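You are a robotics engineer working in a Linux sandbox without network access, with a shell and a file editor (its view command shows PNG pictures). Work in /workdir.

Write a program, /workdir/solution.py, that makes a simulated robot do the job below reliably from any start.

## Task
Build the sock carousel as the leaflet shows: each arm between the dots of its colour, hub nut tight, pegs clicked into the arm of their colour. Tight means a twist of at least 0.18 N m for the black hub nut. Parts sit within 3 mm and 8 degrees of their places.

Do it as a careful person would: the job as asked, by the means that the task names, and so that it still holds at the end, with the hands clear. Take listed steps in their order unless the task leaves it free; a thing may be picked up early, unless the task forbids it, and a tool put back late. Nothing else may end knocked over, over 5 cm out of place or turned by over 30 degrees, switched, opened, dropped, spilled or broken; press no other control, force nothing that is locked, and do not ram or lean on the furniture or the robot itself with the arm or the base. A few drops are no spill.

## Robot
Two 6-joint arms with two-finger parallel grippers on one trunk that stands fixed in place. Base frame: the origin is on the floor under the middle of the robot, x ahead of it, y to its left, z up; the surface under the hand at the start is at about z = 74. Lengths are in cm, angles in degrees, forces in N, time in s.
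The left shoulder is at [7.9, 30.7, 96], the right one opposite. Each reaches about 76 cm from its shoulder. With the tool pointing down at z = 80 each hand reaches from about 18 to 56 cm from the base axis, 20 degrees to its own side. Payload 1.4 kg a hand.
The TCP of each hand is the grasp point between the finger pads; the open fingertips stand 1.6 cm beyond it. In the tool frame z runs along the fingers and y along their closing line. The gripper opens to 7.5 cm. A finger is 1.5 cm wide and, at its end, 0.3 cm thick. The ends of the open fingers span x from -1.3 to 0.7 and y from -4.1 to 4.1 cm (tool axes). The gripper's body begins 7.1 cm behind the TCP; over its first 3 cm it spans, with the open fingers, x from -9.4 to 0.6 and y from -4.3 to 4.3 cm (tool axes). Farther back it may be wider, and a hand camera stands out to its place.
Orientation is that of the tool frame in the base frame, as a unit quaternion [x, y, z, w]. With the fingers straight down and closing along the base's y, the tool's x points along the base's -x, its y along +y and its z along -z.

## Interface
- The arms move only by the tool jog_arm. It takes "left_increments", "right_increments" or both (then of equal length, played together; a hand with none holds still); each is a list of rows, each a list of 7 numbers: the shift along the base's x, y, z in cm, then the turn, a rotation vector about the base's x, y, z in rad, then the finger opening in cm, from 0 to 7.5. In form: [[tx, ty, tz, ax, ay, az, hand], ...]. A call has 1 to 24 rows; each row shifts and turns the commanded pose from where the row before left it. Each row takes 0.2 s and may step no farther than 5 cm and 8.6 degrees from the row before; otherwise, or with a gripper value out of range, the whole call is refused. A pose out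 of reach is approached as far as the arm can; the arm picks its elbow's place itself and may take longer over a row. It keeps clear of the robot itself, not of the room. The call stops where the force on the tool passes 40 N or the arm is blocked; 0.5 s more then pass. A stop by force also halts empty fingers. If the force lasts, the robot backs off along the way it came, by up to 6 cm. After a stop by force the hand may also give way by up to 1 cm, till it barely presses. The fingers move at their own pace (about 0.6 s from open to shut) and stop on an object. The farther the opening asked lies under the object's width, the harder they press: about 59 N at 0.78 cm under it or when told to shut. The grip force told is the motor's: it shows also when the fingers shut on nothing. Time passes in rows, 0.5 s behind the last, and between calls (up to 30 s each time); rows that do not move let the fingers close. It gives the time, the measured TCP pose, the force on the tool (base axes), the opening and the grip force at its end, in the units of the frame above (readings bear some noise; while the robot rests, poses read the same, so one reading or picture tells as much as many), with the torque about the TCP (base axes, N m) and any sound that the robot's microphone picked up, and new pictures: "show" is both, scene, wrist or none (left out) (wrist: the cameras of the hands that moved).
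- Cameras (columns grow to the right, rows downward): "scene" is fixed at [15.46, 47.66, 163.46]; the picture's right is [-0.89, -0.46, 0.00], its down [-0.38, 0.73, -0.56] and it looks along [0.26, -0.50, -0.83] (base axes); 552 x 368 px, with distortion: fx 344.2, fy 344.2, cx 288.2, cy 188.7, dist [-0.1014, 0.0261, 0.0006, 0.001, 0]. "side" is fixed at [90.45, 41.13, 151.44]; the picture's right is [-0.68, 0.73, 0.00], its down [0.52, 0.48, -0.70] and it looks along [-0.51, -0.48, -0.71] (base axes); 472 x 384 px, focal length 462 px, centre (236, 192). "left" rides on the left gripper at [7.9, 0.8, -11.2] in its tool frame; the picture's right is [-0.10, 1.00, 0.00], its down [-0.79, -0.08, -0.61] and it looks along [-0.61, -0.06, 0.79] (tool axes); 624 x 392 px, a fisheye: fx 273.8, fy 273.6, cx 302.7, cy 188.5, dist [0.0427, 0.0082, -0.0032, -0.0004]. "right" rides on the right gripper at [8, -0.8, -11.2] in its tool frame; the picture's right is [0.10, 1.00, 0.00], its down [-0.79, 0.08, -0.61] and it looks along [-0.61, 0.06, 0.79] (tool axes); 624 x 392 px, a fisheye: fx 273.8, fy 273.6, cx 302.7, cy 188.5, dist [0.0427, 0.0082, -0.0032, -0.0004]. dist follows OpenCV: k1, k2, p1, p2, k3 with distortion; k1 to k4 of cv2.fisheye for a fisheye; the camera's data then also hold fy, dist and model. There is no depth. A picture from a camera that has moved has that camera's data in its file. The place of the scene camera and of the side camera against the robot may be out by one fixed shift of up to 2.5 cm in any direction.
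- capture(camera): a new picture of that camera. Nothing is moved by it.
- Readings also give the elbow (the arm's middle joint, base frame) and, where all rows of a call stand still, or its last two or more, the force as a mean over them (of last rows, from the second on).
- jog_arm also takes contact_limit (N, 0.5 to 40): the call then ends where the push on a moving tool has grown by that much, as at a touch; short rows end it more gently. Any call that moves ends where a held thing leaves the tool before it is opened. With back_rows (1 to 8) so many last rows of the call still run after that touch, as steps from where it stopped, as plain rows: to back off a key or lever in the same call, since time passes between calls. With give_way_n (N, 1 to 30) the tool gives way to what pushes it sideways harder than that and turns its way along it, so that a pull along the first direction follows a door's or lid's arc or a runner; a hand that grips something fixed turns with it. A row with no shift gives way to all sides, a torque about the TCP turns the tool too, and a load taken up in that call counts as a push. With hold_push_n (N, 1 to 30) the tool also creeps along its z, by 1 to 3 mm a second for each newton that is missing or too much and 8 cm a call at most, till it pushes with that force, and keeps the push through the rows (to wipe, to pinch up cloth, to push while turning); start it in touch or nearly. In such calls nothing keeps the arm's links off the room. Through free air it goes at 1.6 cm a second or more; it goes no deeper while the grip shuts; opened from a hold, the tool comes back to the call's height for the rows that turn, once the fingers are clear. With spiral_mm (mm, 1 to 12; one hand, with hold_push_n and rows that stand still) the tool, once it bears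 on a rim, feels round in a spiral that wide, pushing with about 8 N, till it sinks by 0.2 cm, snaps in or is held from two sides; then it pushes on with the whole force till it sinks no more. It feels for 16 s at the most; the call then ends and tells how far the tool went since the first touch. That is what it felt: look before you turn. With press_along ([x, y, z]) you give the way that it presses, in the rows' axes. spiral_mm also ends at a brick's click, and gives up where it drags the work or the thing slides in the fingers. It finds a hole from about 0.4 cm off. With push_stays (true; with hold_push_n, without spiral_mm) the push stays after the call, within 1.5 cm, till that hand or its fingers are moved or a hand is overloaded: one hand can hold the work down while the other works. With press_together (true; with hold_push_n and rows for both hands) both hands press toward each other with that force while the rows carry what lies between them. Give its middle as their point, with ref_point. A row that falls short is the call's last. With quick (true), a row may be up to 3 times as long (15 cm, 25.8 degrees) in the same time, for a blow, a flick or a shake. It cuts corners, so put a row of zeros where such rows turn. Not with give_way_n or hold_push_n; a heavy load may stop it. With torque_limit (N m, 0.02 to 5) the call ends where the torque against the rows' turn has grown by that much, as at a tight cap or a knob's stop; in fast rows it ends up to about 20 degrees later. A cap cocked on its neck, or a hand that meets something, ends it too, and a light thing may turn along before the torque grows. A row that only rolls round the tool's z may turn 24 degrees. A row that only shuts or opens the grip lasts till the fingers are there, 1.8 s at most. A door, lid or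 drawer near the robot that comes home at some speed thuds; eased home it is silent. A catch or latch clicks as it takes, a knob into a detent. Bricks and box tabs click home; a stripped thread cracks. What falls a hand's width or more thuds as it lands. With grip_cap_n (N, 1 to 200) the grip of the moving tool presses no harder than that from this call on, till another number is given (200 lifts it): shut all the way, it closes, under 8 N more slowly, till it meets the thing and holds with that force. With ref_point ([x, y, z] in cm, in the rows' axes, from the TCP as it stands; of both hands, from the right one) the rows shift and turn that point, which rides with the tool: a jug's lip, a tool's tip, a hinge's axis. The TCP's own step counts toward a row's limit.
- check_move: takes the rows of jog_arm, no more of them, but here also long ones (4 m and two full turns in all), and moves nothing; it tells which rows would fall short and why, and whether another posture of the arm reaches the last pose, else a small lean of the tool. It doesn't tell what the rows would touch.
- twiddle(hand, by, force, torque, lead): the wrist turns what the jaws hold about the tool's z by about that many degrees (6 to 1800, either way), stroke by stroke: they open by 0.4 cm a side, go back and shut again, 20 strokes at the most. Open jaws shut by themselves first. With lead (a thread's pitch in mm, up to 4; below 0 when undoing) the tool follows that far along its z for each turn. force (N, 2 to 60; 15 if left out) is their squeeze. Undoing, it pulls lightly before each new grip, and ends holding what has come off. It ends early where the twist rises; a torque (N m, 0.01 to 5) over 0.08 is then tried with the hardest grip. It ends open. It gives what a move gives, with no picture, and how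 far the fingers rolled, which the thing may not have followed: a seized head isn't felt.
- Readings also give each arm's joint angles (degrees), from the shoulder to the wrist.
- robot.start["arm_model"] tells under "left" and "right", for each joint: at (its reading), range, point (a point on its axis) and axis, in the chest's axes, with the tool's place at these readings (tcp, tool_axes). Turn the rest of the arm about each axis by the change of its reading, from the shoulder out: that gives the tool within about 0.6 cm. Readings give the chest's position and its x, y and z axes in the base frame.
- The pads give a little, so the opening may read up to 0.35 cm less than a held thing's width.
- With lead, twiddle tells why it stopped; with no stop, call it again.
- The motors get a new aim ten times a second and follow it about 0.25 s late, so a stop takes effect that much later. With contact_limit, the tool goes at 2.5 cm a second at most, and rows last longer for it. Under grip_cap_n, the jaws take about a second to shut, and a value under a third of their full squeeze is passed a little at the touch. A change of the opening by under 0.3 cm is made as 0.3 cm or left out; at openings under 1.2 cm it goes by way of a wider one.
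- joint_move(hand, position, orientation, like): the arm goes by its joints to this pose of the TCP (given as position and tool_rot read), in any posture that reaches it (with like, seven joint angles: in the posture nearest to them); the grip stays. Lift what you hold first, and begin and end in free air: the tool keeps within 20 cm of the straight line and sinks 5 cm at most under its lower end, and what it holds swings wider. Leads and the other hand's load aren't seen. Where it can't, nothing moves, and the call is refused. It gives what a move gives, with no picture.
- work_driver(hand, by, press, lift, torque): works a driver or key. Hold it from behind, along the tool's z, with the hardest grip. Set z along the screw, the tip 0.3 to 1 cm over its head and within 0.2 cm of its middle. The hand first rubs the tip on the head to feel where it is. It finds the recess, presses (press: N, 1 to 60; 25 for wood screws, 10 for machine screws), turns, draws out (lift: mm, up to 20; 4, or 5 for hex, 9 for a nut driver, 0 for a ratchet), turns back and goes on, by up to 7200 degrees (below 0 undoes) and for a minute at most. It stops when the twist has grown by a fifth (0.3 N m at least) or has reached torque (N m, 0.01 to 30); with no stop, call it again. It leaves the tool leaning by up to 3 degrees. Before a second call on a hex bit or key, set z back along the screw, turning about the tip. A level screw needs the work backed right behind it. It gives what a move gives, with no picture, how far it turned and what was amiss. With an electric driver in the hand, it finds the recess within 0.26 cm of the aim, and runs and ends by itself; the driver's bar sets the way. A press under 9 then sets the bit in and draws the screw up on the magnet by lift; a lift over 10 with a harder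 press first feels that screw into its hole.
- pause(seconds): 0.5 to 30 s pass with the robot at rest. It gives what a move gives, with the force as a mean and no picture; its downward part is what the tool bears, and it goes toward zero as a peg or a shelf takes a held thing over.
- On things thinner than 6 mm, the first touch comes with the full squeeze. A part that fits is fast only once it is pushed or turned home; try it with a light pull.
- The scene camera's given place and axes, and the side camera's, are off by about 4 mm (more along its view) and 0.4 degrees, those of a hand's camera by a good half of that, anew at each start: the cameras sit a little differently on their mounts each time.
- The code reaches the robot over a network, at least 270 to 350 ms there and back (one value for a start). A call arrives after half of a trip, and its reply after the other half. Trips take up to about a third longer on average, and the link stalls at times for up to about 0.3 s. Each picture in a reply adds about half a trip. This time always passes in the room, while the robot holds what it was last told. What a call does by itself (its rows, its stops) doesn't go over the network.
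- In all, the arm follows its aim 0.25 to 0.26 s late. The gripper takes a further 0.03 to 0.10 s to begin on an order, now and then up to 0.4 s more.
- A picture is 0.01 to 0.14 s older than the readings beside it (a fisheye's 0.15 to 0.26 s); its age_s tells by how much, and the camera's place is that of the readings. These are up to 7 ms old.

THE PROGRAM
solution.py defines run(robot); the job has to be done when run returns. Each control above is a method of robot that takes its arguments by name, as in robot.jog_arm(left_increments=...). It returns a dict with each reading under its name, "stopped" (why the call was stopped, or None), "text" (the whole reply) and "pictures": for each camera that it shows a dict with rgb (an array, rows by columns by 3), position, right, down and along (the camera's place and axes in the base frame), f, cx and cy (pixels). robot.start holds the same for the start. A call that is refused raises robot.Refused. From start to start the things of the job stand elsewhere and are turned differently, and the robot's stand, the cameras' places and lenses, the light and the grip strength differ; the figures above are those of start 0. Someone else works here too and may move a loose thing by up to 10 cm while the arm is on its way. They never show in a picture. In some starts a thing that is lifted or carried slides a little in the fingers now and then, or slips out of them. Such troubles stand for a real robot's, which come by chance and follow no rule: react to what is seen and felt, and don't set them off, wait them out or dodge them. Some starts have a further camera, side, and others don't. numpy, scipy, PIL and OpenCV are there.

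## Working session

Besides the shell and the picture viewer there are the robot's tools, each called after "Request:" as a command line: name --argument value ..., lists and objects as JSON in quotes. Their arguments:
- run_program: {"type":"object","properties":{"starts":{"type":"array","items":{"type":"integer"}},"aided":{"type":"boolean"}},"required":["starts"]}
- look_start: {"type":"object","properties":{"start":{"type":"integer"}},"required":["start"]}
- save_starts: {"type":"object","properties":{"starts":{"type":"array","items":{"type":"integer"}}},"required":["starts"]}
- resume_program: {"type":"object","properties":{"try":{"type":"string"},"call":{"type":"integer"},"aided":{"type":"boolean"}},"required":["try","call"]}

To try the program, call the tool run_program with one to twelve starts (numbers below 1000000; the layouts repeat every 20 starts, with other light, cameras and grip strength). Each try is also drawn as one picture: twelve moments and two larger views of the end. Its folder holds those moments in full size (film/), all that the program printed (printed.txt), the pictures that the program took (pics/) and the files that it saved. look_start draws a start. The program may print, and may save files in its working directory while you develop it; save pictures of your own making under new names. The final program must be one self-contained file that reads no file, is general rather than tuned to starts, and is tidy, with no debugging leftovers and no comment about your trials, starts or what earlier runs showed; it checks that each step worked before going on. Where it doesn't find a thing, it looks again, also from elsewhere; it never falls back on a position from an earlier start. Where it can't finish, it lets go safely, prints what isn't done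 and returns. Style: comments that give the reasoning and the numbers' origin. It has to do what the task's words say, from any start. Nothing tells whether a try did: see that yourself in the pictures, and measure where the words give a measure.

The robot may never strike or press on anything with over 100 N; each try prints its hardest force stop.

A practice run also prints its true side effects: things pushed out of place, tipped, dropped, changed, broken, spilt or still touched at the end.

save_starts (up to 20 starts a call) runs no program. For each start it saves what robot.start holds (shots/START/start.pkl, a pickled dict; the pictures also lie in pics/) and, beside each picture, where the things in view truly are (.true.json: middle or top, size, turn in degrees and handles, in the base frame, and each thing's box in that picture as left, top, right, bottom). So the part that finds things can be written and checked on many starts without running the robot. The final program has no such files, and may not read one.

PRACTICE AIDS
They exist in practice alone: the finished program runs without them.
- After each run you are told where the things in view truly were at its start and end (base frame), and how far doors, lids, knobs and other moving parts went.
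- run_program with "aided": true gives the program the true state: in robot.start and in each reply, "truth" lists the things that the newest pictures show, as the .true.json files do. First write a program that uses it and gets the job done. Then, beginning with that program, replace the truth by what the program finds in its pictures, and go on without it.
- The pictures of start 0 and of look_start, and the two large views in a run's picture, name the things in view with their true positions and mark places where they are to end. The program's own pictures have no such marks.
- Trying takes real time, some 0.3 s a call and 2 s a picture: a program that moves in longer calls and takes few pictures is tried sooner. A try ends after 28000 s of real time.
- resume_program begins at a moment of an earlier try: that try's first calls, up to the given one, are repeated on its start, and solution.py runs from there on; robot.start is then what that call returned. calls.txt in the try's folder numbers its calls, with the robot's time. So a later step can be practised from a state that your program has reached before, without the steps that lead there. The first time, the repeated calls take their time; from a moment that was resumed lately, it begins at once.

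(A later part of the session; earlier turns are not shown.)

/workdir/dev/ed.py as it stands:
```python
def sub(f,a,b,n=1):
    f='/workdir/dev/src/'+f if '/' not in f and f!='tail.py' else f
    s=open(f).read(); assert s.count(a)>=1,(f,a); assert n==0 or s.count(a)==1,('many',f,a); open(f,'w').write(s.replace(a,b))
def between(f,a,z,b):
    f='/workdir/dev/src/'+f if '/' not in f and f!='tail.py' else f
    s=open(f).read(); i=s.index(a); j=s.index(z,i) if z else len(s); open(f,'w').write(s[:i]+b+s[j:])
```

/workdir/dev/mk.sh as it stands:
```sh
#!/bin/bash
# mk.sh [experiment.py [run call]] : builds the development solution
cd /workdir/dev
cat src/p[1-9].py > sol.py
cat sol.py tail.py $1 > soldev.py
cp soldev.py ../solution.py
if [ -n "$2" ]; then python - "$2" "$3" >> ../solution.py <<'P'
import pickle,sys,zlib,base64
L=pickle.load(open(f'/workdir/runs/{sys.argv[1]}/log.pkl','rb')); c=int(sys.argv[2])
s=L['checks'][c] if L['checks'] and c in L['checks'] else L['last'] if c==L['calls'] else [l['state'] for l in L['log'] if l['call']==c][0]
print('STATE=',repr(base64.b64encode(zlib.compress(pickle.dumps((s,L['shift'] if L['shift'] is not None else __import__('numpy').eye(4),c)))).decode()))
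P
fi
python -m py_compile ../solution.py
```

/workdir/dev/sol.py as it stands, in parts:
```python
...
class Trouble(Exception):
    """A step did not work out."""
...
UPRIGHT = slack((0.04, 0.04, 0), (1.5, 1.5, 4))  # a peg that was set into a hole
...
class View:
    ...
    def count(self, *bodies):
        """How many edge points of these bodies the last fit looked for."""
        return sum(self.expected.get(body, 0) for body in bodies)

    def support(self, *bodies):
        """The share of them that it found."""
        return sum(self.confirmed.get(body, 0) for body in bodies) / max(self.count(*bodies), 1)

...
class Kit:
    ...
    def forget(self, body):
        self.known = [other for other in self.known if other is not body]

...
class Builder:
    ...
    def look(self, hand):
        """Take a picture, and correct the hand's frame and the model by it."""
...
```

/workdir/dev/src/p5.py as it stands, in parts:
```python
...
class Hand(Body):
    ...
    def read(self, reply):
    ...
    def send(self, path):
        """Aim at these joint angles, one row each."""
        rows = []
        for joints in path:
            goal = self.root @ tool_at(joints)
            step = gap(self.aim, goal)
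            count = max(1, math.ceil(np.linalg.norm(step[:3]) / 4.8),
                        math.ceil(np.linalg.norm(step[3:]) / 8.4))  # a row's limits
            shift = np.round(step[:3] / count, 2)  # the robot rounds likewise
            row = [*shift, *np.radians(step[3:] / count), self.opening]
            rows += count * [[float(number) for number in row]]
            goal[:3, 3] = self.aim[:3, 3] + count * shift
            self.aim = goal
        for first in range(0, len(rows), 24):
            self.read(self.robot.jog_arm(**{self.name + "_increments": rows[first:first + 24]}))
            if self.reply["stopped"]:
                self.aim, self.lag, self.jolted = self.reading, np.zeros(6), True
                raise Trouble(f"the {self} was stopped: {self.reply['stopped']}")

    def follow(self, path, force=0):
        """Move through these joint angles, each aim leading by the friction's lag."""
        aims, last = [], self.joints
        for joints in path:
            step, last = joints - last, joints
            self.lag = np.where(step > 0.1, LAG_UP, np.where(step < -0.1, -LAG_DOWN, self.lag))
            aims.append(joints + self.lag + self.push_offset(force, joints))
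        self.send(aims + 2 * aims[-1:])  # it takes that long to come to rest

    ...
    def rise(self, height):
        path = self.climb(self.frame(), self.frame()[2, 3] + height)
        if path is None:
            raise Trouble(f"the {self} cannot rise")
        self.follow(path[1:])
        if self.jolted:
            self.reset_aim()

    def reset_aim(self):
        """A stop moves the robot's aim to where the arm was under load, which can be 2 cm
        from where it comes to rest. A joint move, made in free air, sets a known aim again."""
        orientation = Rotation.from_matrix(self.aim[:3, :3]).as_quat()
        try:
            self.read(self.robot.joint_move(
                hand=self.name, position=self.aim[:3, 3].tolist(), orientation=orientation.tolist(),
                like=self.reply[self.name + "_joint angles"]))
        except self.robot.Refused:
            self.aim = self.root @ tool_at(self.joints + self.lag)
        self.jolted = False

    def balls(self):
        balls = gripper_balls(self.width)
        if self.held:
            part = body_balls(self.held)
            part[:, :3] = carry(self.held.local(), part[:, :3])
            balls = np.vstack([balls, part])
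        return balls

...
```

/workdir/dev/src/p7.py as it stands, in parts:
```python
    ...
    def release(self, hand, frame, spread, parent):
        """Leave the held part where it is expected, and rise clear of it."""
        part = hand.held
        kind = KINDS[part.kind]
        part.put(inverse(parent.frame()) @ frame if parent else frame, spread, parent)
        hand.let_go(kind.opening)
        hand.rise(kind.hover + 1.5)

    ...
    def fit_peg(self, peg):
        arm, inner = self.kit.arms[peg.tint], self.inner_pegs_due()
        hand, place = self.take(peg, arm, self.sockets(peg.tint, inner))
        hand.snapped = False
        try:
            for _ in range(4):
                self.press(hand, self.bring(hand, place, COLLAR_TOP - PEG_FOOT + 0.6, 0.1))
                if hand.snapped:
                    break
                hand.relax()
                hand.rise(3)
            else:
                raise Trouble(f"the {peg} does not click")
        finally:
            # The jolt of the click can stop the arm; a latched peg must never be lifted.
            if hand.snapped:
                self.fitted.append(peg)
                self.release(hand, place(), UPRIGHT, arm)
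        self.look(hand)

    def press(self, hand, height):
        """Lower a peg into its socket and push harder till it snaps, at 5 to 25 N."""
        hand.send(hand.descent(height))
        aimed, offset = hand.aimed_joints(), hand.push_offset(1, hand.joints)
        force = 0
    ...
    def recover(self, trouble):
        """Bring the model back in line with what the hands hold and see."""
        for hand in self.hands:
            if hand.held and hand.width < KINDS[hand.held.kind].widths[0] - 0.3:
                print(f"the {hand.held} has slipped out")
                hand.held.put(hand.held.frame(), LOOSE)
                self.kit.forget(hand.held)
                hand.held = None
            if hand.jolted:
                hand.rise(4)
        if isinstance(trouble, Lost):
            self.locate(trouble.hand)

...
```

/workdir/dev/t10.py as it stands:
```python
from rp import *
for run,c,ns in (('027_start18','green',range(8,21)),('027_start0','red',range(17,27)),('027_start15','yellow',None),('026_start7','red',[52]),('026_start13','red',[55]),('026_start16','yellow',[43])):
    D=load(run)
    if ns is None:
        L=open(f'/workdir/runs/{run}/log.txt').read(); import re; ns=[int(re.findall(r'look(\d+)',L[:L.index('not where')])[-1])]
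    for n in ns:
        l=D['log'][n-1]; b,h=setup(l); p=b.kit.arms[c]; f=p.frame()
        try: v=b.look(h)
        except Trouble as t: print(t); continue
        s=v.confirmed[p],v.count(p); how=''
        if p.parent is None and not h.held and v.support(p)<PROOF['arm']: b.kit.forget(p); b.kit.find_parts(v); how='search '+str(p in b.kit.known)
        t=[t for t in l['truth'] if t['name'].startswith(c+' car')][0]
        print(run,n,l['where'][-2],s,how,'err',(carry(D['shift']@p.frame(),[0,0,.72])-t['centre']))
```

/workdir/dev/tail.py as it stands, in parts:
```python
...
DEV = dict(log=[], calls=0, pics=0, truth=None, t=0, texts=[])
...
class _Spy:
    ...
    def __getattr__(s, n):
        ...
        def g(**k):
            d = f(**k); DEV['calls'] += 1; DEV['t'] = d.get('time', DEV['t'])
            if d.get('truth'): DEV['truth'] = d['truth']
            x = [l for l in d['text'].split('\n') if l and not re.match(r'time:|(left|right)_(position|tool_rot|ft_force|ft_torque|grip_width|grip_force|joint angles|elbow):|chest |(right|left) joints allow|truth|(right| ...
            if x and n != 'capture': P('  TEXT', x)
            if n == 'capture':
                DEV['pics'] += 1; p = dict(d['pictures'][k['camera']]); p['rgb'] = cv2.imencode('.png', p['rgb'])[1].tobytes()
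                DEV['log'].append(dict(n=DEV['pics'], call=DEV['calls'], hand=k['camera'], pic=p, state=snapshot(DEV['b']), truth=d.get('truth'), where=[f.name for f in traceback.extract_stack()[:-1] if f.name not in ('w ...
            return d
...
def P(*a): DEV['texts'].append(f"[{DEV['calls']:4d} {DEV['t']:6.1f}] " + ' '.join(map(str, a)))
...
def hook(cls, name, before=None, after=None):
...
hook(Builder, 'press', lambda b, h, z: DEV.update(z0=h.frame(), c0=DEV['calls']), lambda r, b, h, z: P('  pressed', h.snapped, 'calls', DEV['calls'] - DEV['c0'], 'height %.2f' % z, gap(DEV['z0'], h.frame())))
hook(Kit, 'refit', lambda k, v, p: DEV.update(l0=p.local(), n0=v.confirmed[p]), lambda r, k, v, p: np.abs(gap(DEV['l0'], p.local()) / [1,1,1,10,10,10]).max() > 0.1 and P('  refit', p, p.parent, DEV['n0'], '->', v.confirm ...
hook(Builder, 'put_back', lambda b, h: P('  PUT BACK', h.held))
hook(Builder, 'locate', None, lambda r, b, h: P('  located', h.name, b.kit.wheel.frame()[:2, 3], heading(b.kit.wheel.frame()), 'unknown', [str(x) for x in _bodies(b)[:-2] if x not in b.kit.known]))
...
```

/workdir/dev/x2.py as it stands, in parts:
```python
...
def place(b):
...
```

```bash
cd /workdir; grep -v "stops so far: 1'\]" runs/030_start105/log.txt | cut -c1-220
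```

```text
[ 505    0.0]   look1 r sup 0.92 corr [ 0.01  0.01  0.1   0.13 -0.12 -0.12] wheel [50.14  4.16] 0.1 86/90 green peg 18/18 off [0. 0. 0. 0. 0. 0.]  foot [-0.07 -0.09  0.55]
[ 514 1156.3]   TEXT ['stops so far: 1', 'stopped in row 4 (right hand): the arm was blocked; the commanded pose is now the measured one']
[ 514 1156.3] the right hand was stopped: stopped in row 4 (right hand): the arm was blocked; the commanded pose is now the measured one
[ 516 1159.2]   PUT BACK green peg
[ 516 1159.2]   route room 2.4 rows 19 top 90.4
[ 518 1164.6]   look2 r sup 0.92 corr [-0.16  0.46  0.12  0.66 -0.13  0.92] wheel [50.18  4.18] 0.1 53/59 green peg 19/22 off [0. 0. 0. 0. 0. 0.] 
[ 519 1169.0]     stroke [-0.15  0.04  0.56  0.09  0.43  0.05]
[ 520 1169.0]   look3 r sup 0.91 corr [ 0.11 -0.36  0.11 -0.15 -0.08 -0.55] wheel [50.13  4.2 ] 0.3 44/58 green peg 11/13 off [0. 0. 0. 0. 0. 0.] 
[ 521 1173.3]     stroke [ 0.03  0.1   0.03 -0.17  0.02 -0.01]
[ 522 1173.3]   look4 r sup 0.93 corr [-0.04 -0.01 -0.02  0.06  0.09  0.04] wheel [50.12  4.18] 0.3 53/62 green peg 4/4 off [0. 0. 0. 0. 0. 0.] 
[ 522 1173.3]   settled [-0.    0.1   0.01 -0.11  0.12  0.03] q [ 17.2   42.23  88.61   8.32 -10.55 -12.89] lag [ 0.43  1.5   1.11 -1.71  0.67  0.76]
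[ 525 1178.5]   width 3.0
[ 526 1180.5] back
[ 527 1180.5]   look5 r sup 0.92 corr [-0.02  0.1  -0.34  0.12  0.28  0.17] wheel [50.17  4.18] 0.2 48/58 
[ 527 1180.5]   pick right green peg lean 35 [ 16.9   46.8   81.7   14.43 -11.05 -14.66]
[ 527 1180.5]   route room 4.4 rows 7 top 88.2
[ 529 1184.0]   look6 r sup 0.96 corr [ 0.1   0.09  0.23  0.   -0.29  0.05] wheel [50.23  4.13] -0.1 47/49 green peg 44/44 off [-0.02  0.01  0.   -0.17 -0.37 -0.16] 
[ 530 1188.3]     stroke [-0.24  0.18  0.59  0.14  0.31  0.3 ]
[ 531 1188.3]   look7 r sup 0.94 corr [ 0.   -0.18  0.11 -0.18 -0.04 -0.28] wheel [50.21  4.18] 0.1 48/57 green peg 37/37 off [-0.02  0.01  0.   -0.31 -0.3  -1.88] 
[ 532 1192.6]     stroke [ 0.03 -0.25  0.   -0.14  0.17 -0.51]
[ 533 1192.6]   look8 r sup 0.94 corr [-0.   -0.05 -0.    0.01  0.07 -0.17] wheel [50.23  4.19] 0.0 48/55 green peg 27/32 off [-0.01  0.01  0.   -0.2  -0.21 -0.02] 
[ 534 1197.0]     stroke [-0.04  0.22 -0.01  0.15 -0.03  0.15]
[ 535 1197.0]   look9 r sup 0.96 corr [ 0.01  0.01 -0.   -0.02 -0.09  0.13] wheel [50.22  4.18] 0.1 51/56 green peg 31/32 off [-0.01  0.01  0.   -0.17 -0.26 -0.01] 
[ 535 1197.0]   settled [-0.01  0.24 -0.01  0.09 -0.07  0.23] q [ 16.89  43.32  79.32  20.08  -9.45 -13.09] lag [ 0.38  1.64  0.87 -1.6   0.72  0.77]
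[ 537 1202.6]   width 1.12
[ 538 1202.6]   look10 r sup 0.92 corr [-0.05  0.02  0.01 -0.05  0.09  0.11] wheel [50.15  4.18] 0.3 54/62 green peg 4/4 off [0. 0. 0. 0. 0. 0.] 
[ 539 1205.0]   PUT BACK green peg
[ 539 1205.0]   route room 3.8 rows 7 top 85.9
[ 541 1207.7]   look11 r sup 0.94 corr [-0.15  0.35 -0.29 -0.09  0.14  0.32] wheel [50.2   4.21] 0.1 55/61 green peg 20/24 off [0. 0. 0. 0. 0. 0.] 
[ 542 1212.0]     stroke [-0.18  0.02  0.59  0.09  0.16 -0.35]
[ 543 1212.0]   look12 r sup 0.92 corr [ 0.17 -0.35  0.29  0.12 -0.21 -0.41] wheel [50.18  4.21] 0.1 49/58 green peg 16/19 off [0. 0. 0. 0. 0. 0.] 
[ 544 1216.5]     stroke [-0.02  0.03 -0.03 -0.18 -0.03  0.27]
[ 545 1216.5]   look13 r sup 0.93 corr [-0.06  0.01 -0.14 -0.01  0.2  -0.04] wheel [50.17  4.2 ] 0.2 55/63 green peg 6/6 off [0. 0. 0. 0. 0. 0.] 
[ 545 1216.5]   settled [-0.08  0.04 -0.17 -0.17  0.17  0.23] q [ 16.72  45.16  81.75  15.57  -9.54 -12.62] lag [ 0.37  1.7   0.67 -1.27  0.99  1.08]
[ 548 1221.8]   width 3.0
[ 549 1223.9] back
[ 550 1223.9]   look14 r sup 0.94 corr [-0.01  0.07 -0.18  0.14 -0.03  0.11] wheel [50.22  4.19] -0.0 52/58 green peg 33/35 off [-0.01  0.    0.   -0.08 -0.07  0.12] 
[ 550 1223.9]   pick right green peg lean 35 [ 16.58  46.46  82.48  13.61  -9.6  -12.72]
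[ 550 1223.9]   route room 4.4 rows 7 top 88.2
[ 552 1227.2]   look15 r sup 0.95 corr [-0.01  0.02 -0.02 -0.04  0.    0.07] wheel [50.21  4.16] 0.0 54/59 green peg 38/40 off [-0.01 -0.    0.    0.01 -0.19  0.08] 
[ 553 1231.6]     stroke [-0.22  0.11  0.59  0.01  0.42 -0.07]
[ 554 1231.6]   look16 r sup 0.94 corr [ 0.09 -0.11  0.31  0.01 -0.23 -0.13] wheel [50.21  4.18] 0.1 49/56 green peg 33/34 off [-0.01  0.    0.   -0.07 -0.25  0.04] 
[ 554 1231.6]   settled [-0.12 -0.    0.9   0.1   0.25 -0.17] q [ 16.7   42.32  78.79  21.76  -9.59 -13.1 ] lag [ 0.45  1.01  0.41 -0.12  0.85  0.65]
[ 556 1238.0]   width 1.1
[ 557 1238.0]   look17 r sup 0.90 corr [-0.02  0.    0.03 -0.04  0.09  0.09] wheel [50.14  4.18] 0.3 53/63 green peg 4/4 off [0. 0. 0. 0. 0. 0.] 
[ 558 1240.6]   PUT BACK green peg
[ 558 1240.6]   route room 3.7 rows 7 top 86.0
[ 560 1243.3]   look18 r sup 0.93 corr [-0.06  0.07 -0.28  0.19  0.17 -0.03] wheel [50.2   4.18] 0.1 53/61 green peg 19/24 off [0. 0. 0. 0. 0. 0.] 
[ 561 1247.7]     stroke [-0.24  0.2   0.61 -0.12  0.35 -0.08]
[ 562 1247.7]   look19 r sup 0.93 corr [ 0.03 -0.04  0.18 -0.14 -0.08  0.06] wheel [50.18  4.19] 0.2 50/60 green peg 14/14 off [0. 0. 0. 0. 0. 0.] 
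[ 563 1252.2]     stroke [-0.05 -0.01 -0.01  0.26  0.18 -0.11]
[ 564 1252.2]   look20 r sup 0.92 corr [ 0.05  0.    0.08 -0.11 -0.27 -0.12] wheel [50.16  4.2 ] 0.2 47/58 green peg 7/8 off [0. 0. 0. 0. 0. 0.] 
[ 564 1252.2]   settled [-0.01 -0.01  0.11  0.2  -0.09 -0.23] q [ 16.67  44.65  82.14  15.71  -9.66 -13.02] lag [ 0.13  1.58  1.02 -1.72  1.09  0.98]
[ 567 1257.8]   width 3.0
[ 568 1259.9] back
[ 569 1259.9]   look21 r sup 0.93 corr [-0.06  0.16 -0.27  0.05  0.29  0.16] wheel [50.2   4.19] 0.0 46/57 green peg 32/34 off [-0.   -0.01  0.    0.19  0.01  0.07] 
[ 569 1259.9]   pick right green peg lean 35 [ 16.38  46.26  83.03  13.06  -9.35 -12.75]
[ 569 1259.9]   route room 4.4 rows 7 top 88.2
[ 571 1263.2]   look22 r sup 0.95 corr [-0.03  0.   -0.07 -0.11 -0.15 -0.03] wheel [50.2   4.14] 0.0 51/56 green peg 41/42 off [ 0.01 -0.01  0.    0.27  0.23  0.2 ] 
[ 572 1267.5]     stroke [-0.2  -0.    0.6  -0.05  0.34 -0.36]
[ 573 1267.5]   look23 r sup 0.95 corr [ 0.15 -0.17  0.37  0.13  0.02 -0.08] wheel [50.2   4.22] 0.0 50/56 green peg 36/39 off [ 0.   -0.02  0.    0.02  0.04 -1.6 ] 
[ 573 1267.5]   settled [-0.03 -0.22  0.97  0.32  0.55  1.45] q [ 16.3   42.44  78.41  22.18  -9.12 -13.  ] lag [ 0.45  1.01  0.41 -0.12  0.85  0.65]
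[ 575 1273.9]   width 1.12
[ 576 1273.9]   look24 r sup 0.93 corr [-0.06 -0.01 -0.01 -0.06  0.09  0.01] wheel [50.14  4.17] 0.3 52/63 green peg 4/4 off [0. 0. 0. 0. 0. 0.] 
[ 577 1276.5] ==== STEP green peg
[ 577 1276.5]   route room 3.0 rows 21 top 91.6
[ 579 1282.0]   look25 r sup 0.91 corr [-0.09 -0.01 -0.37 -0.69 -0.12 -0.4 ] wheel [50.23  4.25] -0.1 100/104 green peg 23/23 off [0. 0. 0. 0. 0. 0.] 
[ 580 1286.3]     stroke [-0.34  0.02  0.63 -0.24  0.41 -0.13]
[ 581 1286.3]   look26 r sup 0.90 corr [ 0.06  0.07  0.09  0.2  -0.06  0.02] wheel [50.23  4.29] -0.2 97/101 green peg 20/21 off [0. 0. 0. 0. 0. 0.]  foot [-0.03  0.37  1.38]
[ 582 1290.8]     stroke [ 0.04  0.07  0.11  0.15 -0.12  0.29]
[ 583 1290.8]   look27 r sup 0.91 corr [ 0.02 -0.02  0.02 -0.09 -0.04 -0.06] wheel [50.23  4.29] -0.1 93/97 green peg 18/18 off [0. 0. 0. 0. 0. 0.]  foot [-0.03 -0.08  0.79]
[ 583 1290.8]   settled [ 0.07  0.02  0.19  0.05 -0.15  0.24] q [41.87 53.38 63.15 25.36  2.65  3.45] lag [ 0.2   1.7   0.85 -1.69  0.99  1.02]
[ 589 1301.8]   pressed True calls 6 height 1.79 [ 0.29  0.27 -1.68  0.79 -0.72  0.14]
[ 591 1304.2]   width 3.0
[ 593 1306.3]   look28 r sup 0.89 corr [-0.28  0.12 -0.3  -0.04  0.18  0.15] wheel [50.56  4.7 ] -1.5 98/103 green peg 35/38 off [-0.    0.01  0.   -0.35 -0.47 -1.68] 
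[ 593 1306.3] ==== STEP orange peg
[ 593 1306.3]   pick left orange peg lean 30 [ 0.31 38.16 95.9  17.24 -2.64 -0.12]
[ 593 1306.3]   route room 10.9 rows 28 top 97.0
[ 595 1316.2]   route room 12.0 rows 20 top 96.0
[ 597 1321.5]   look29 l sup 0.93 corr [ 0.18 -0.08  0.28 -0.99 -0.05 -0.25] wheel [50.55  4.64] -1.5 57/78 orange peg 15/15 off [-0.   -0.    0.    0.09 -0.01 -0.11] 
[ 598 1325.9]     stroke [ 0.91  0.06  0.37 -0.49 -0.68 -1.85]
[ 599 1325.9]   look30 l sup 0.93 corr [ 0.   -0.31  0.02 -0.09 -0.13 -0.37] wheel [50.55  4.64] -1.5 66/80 orange peg 21/21 off [-0.01 -0.01  0.   -0.12 -0.12  0.11] 
[ 600 1330.3]     stroke [-0.05  0.05 -0.09  0.08  0.21  0.1 ]
[ 601 1330.3]   look31 l sup 0.92 corr [ 0.04 -0.02  0.01 -0.02  0.19 -0.04] wheel [50.59  4.63] -1.4 67/80 orange peg 18/21 off [0.   0.   0.   0.05 0.05 0.82] 
[ 601 1330.3]   settled [-0.05  0.04 -0.08 -0.1   0.23 -0.71] q [ 0.38 34.11 93.71 23.69 -1.23  0.17] lag [-0.   -0.15  2.92 -0.82  2.44  2.39]
[ 603 1336.0]   width 1.12
[ 604 1336.0]   look32 l sup 0.89 corr [-0.   -0.03  0.01  0.05  0.02  0.18] wheel [50.67  4.6 ] -1.3 60/72 orange peg 8/8 off [0. 0. 0. 0. 0. 0.] 
[ 605 1338.3]   route room 2.7 rows 22 top 92.0
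[ 607 1344.0]   look33 l sup 0.87 corr [ 0.27  0.71 -0.21  0.75 -0.34  0.58] wheel [50.6   4.64] -1.1 92/101 orange peg 15/15 off [0. 0. 0. 0. 0. 0.] 
[ 608 1348.5]     stroke [ 1.08  0.34  0.54 -0.57 -0.71 -1.58]
[ 609 1348.5]   look34 l sup 0.89 corr [-0.16 -0.35  0.14 -0.19  0.01 -0.54] wheel [50.59  4.62] -1.1 88/97 orange peg 9/11 off [0. 0. 0. 0. 0. 0.]  foot [-0.87 -0.38  1.32]
[ 610 1352.9]     stroke [-0.13 -0.1  -0.06 -0.05  0.16 -0.03]
[ 611 1356.5]     stroke [-0.15 -0.14 -0.06 -0.03  0.27 -0.04]
[ 612 1360.2]     stroke [-0.01 -0.09  0.1  -0.02 -0.11 -0.01]
[ 613 1360.2]   look35 l sup 0.91 corr [ 0.01 -0.02 -0.01 -0.02 -0.06 -0.11] wheel [50.59  4.62] -1.1 91/99 orange peg 11/12 off [0. 0. 0. 0. 0. 0.]  foot [-0.08  0.08  0.69]
[ 613 1360.2]   settled [ 0.   -0.11  0.08  0.07 -0.24 -0.42] q [-29.17  55.94  57.01  38.23  -2.29  -1.64] lag [-0.5  -0.1   3.48 -1.38  2.39  2.72]
[ 618 1369.7]   pressed True calls 5 height 1.69 [ 0.06  0.   -1.72 -0.09 -0.21  0.13]
[ 620 1372.6]   width 3.0
[ 622 1374.7]   look36 l sup 0.88 corr [-0.02  0.09 -0.19  0.19  0.09  0.32] wheel [51.21  4.53] -1.2 90/98 orange peg 23/23 off [ 0.    0.    0.    0.24 -0.02  0.28] 
[ 622 1374.7]   route room 10.8 rows 26 top 96.8
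[ 624 1383.4] cpu 10.76098582 pics 36
```

```bash
cd /workdir; for s in 105 101 107 109; do echo == $s; grep -h "settled\|PRINT the .* hand was stopped\| pick " runs/028_start$s/log.txt | awk '/pick/{h=$0; sub(/.*pick /,"",h); h=substr(h,1,1)} /settled/{s=$0; sub(/.*lag/,"",s); print substr($0,1,6),h,s} /PRINT/{print substr($0,1,60)}' | grep -B4 -A8 PRINT | head -24; done
```

```text
== 105
[ 466  r  [ 0.45  0.97  0.44 -0.11  0.85  0.65]
[ 478  r  [ 0.14  1.64  0.8  -1.68  1.08  0.78]
[ 492  r  [ 0.45  1.01  0.41 -0.12  0.85  0.65]
[ 504  r  [ 0.27  1.6   1.13 -1.96  1.12  0.8 ]
[ 513 1154.5] PRINT the right hand was stopped: stopped in r
[ 521  r  [ 0.07 -0.46  1.89 -3.6   0.39  1.05]
[ 530 1186.8] PRINT the right hand was stopped: stopped in r
[ 540  r  [ 0.68  0.06  0.47 -2.42 -0.96  1.19]
[ 554  l  [ 0.02 -0.14  2.68 -0.36  2.28  2.66]
[ 565  l  [-0.52 -0.17  3.62 -1.33  2.48  3.01]
[ 580  l  [-0.1  -0.2   3.48 -0.88  2.41  2.71]
[ 591  l  [-0.66  0.46  2.36 -0.4   2.4   3.23]
[ 607  l  [ 0.21 -0.93  5.07 -1.95  2.11  2.65]
[ 619  l  [-0.71  0.18  2.38 -0.45  2.39  3.3 ]
[ 634  l  [-0.18 -0.31  3.78 -1.07  2.3   2.89]
== 101
[ 516  r  [ 0.22  1.52  0.97 -1.53  1.09  0.67]
[ 527  r  [ 0.2   1.49  0.8  -1.33  1.03  0.76]
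[ 543  l  [ 0.45  1.03  0.36 -0.09  0.85  0.65]
[ 555  l  [ 0.48  1.74  0.96 -1.24  0.71  0.81]
[ 563 1210.2] PRINT the left hand was stopped: stopped in ro
[ 569  r  [ 0.45  1.12  0.25 -0.07  0.85  0.65]
[ 581  r  [ 0.02 -0.6   5.25 -5.22  1.69  1.14]
[ 595  l  [ 0.45  1.02  0.35 -0.07  0.85  0.65]
[ 606  l  [ 0.34  1.2   0.64 -1.01  0.95  0.64]
[ 622  r  [ 0.45  1.05  0.33 -0.08  0.85  0.65]
[ 633  r  [ 0.1  -1.34  5.97 -5.55  1.46  1.08]
[ 649  l  [ 0.45  1.19  0.15 -0.04  0.85  0.65]
[ 659  l  [ 0.28  1.28  0.52 -0.91  1.03  0.64]
== 107
[ 518  r  [ 0.45  1.12  0.28 -0.1   0.85  0.65]
[ 531  r  [ 0.55  1.32  1.06 -1.75  0.56  0.67]
[ 548  l  [ 0.45  0.94  0.44 -0.09  0.85  0.65]
[ 561  l  [ 0.31  1.64  1.14 -1.64  0.91  0.74]
[ 572 1275.9] PRINT the left hand was stopped: stopped in ro
[ 580  r  [ 0.44 -0.68  4.68 -2.18 -0.27 -0.69]
[ 590  r  [ 1.15  0.31  2.74 -0.9  -0.08 -1.47]
[ 608  l  [-0.68  0.02 -0.17 -0.75  2.39  1.22]
[ 618  l  [ 0.13  0.55 -0.28 -1.28  1.27  0.96]
[ 632  l  [-0.52  1.01 -1.21 -0.11  2.75  1.13]
[ 646  l  [ 0.2   0.29  0.04 -1.4   1.24  0.65]
[ 664  r  [ 0.36 -0.66  4.72 -2.14 -0.2  -0.76]
[ 674  r  [ 0.89 -0.25  3.35 -1.4   0.19 -1.  ]
== 109
[ 598  l  [ 0.45  1.06  0.32 -0.08  0.85  0.65]
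[ 610  l  [ 0.37  1.24  1.08 -1.55  0.91  0.66]
[ 623  l  [ 0.45  1.01  0.37 -0.07  0.85  0.65]
[ 633  l  [ 0.39  1.48  1.04 -1.38  0.7   0.62]
[ 640 1387.8] PRINT the left hand was stopped: stopped in ro
[ 646  r  [ 0.45  0.98  0.38 -0.06  0.85  0.65]
[ 656  r  [ 0.06 -0.14  2.57 -2.53  1.64  1.24]
[ 671  r  [ 0.19 -0.04  2.71 -2.83  1.63  1.29]
[ 681  r  [ 0.1  -0.35  3.91 -3.59  1.78  1.19]
```

```bash
cd /workdir/dev; python - <<'E'
from ed import *
between('p5.py','''        if self.jolted:
            self.reset_aim()''','    def balls(self):','''
    def reset_aim(self):
        """Make the robot's aim the one that is kept here. Only for a hand in free air."""
        orientation = Rotation.from_matrix(self.aim[:3, :3]).as_quat()
        self.command(self.robot.joint_move, hand=self.name, position=self.aim[:3, 3].tolist(),
                     orientation=orientation.tolist(), like=self.reply[self.name + "_joint angles"])
        self.jolted = False

''')
between('p5.py','''            self.read(self.robot.jog_arm(''','    def follow(self','''            self.command(self.robot.jog_arm, **{self.name + "_increments": rows[first:first + 24]})

    def command(self, control, **arguments):
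        try:
            self.read(control(**arguments))
            stop = self.reply["stopped"]
        except self.robot.Refused as refusal:
            stop = str(refusal)
        if stop:
            self.aim, self.lag, self.jolted = self.reading, np.zeros(6), True
            raise Trouble(f"the {self} was stopped: {stop}")

''')
sub('p7.py','''            if hand.jolted:
                hand.rise(4)
''','''        # A stop sets both arms' aims to where they are at that instant, which under load
        # can be 2 cm from where they come to rest.
        if any(hand.jolted for hand in self.hands):
            for hand in self.hands:
                if hand.jolted:
                    hand.rise(4)
                hand.reset_aim()
''')
E
./mk.sh; cd ..; for d in runs/028_*; do echo -n "$d tail twists: "; grep "wind F" $d/log.txt | sed -E 's/.*\] \[[^,]*, [^,]*, ([^]]*)\] yaw.*/\1/' | awk '{a[NR]=$1} END{printf "n=%d first %s %s %s | ",NR,a[1],a[3],a[5]; for(i=NR-6;i<=NR;i++) printf "%s ",a[i]; print ""}'; done
for d in runs/028_*; do grep -A3 "pressed True" $d/log.txt | grep "look" | sed -E 's/.* peg ([0-9]+)\/([0-9]+).*/\1 \2/' | awk '{printf "%d/%d ",$1,$2} END{print ""}'; done
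```

```text
runs/028_start100 tail twists: n=73 first 0.13 0.1 0.07 | 0.06 0.11 0.08 0.09 0.05 0.18 0.61 
runs/028_start101 tail twists: n=84 first 0.1 0.1 0.07 | 0.1 0.1 0.08 0.24 0.39 0.46 0.73 
runs/028_start102 tail twists: n=88 first 0.14 0.13 0.1 | 0.14 0.13 0.15 0.24 0.35 0.38 0.71 
runs/028_start103 tail twists: n=83 first 0.09 0.12 0.1 | 0.08 0.14 0.12 0.29 0.4 0.42 0.66 
runs/028_start104 tail twists: n=84 first 0.07 0.09 0.04 | 0.05 0.04 0.09 0.2 0.08 0.4 0.52 
runs/028_start105 tail twists: n=85 first 0.11 0.11 0.09 | 0.14 0.1 0.12 0.22 0.3 0.26 0.65 
runs/028_start106 tail twists: n=82 first 0.1 0.06 0.09 | 0.11 0.07 0.09 0.12 0.26 0.12 0.51 
runs/028_start107 tail twists: n=68 first 0.11 0.07 0.09 | 0.06 0.11 0.06 0.13 0.11 0.31 0.71 
runs/028_start108 tail twists: n=92 first 0.14 0.12 0.07 | 0.11 0.09 0.08 0.08 0.11 0.41 0.57 
runs/028_start109 tail twists: n=84 first 0.08 0.12 0.13 | 0.11 0.13 0.23 0.31 0.25 0.43 0.66 
runs/028_start110 tail twists: n=86 first 0.1 0.15 0.12 | 0.12 0.13 0.13 0.12 0.14 0.19 0.54 
runs/028_start111 tail twists: n=84 first 0.17 0.07 0.12 | 0.12 0.09 0.09 0.13 0.26 0.39 0.54 
33/35 36/38 14/14 26/27 31/35 35/37 41/41 37/40 35/35 33/37 19/20 34/35 
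28/33 36/38 41/41 27/27 31/35 35/37 
24/25 20/23 34/37 36/37 30/31 19/19 33/38 39/41 35/37 32/35 34/37 35/35 
13/15 32/35 20/22 16/17 33/35 18/18 40/40 33/36 31/31 19/19 36/37 33/33 
27/30 31/34 19/19 20/28 21/22 33/36 39/40 31/31 36/37 31/32 32/32 18/19 
22/24 
25/29 32/34 19/19 26/31 21/23 35/36 40/40 25/29 18/18 28/29 29/29 32/33 
38/40 39/41 29/30 30/35 35/37 31/35 42/42 
34/36 35/39 26/26 38/38 36/40 25/25 39/42 38/42 39/41 21/22 37/37 37/37 
26/29 30/34 18/18 22/23 34/36 21/28 38/39 32/37 28/29 
25/27 26/27 35/37 38/38 30/32 23/27 41/42 41/41 35/39 30/33 37/37 35/35 
22/23 34/38 21/22 38/38 28/32 25/27 41/41 39/41 38/40 35/39 35/35 35/35 
```

```bash
cd /workdir/dev; grep -l crack ../runs/02[678]*/log.txt; python - <<'E'
from ed import *
sub('p7.py','''                self.release(hand, place(), UPRIGHT, arm)
        self.look(hand)
''','''                self.release(hand, place(), UPRIGHT, arm)
        view = self.look(hand)
        if view.count(peg) > 12 and view.support(peg) < 0.3:
            self.fitted.remove(peg)
            self.kit.forget(peg)
            raise Trouble(f"the {peg} does not stand in its socket")
''')
sub('tail.py',"hook(Builder, 'put_back'","hook(Hand, 'reset_aim', lambda h: P('  RESET', h.name))\nhook(Builder, 'put_back'")
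sub('tail.py',"if x and n != 'capture'","x = [l for l in x if not l.startswith('stops so far')]\n            if x and n != 'capture'")
sub('tail.py',"hook(Kit, 'refit'","hook(Kit, 'try_moves'")
sub('tail.py',"lambda k, v, p: DEV.update(l0","lambda k, v, p, *a, **kw: DEV.update(l0")
sub('tail.py',"lambda r, k, v, p: np.abs","lambda r, k, v, p, *a, **kw: np.abs")
E
./mk.sh; python t10.py 2>&1 | tail -12 | cut -c1-200
```

```text
027_start0 19 settle (65, np.int64(65))  err [0.09 0.   0.  ]
027_start0 20 settle (65, np.int64(65))  err [0.1  0.01 0.  ]
027_start0 21 pick (42, np.int64(42))  err [ 0.04  0.06 -0.  ]
027_start0 22 settle (40, np.int64(42))  err [ 0.06 -0.03  0.01]
027_start0 23 settle (41, np.int64(42))  err [0.02 0.04 0.06]
027_start0 24 settle (42, np.int64(42))  err [-0.03  0.03 -0.06]
027_start0 25 height (43, np.int64(43))  err [ 0.01  0.02 -0.02]
027_start0 26 height (29, np.int64(48))  err [ 0.05  2.76 -0.07]
027_start15 45 settle (0, np.int64(81)) search False err [-0.29 -1.85  0.  ]
026_start7 52 settle (0, np.int64(81)) search True err [0.08 0.   0.  ]
026_start13 55 settle (0, np.int64(70)) search True err [0.03 0.03 0.  ]
026_start16 43 settle (0, np.int64(69)) search True err [ 0.05 -0.02  0.  ]
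```

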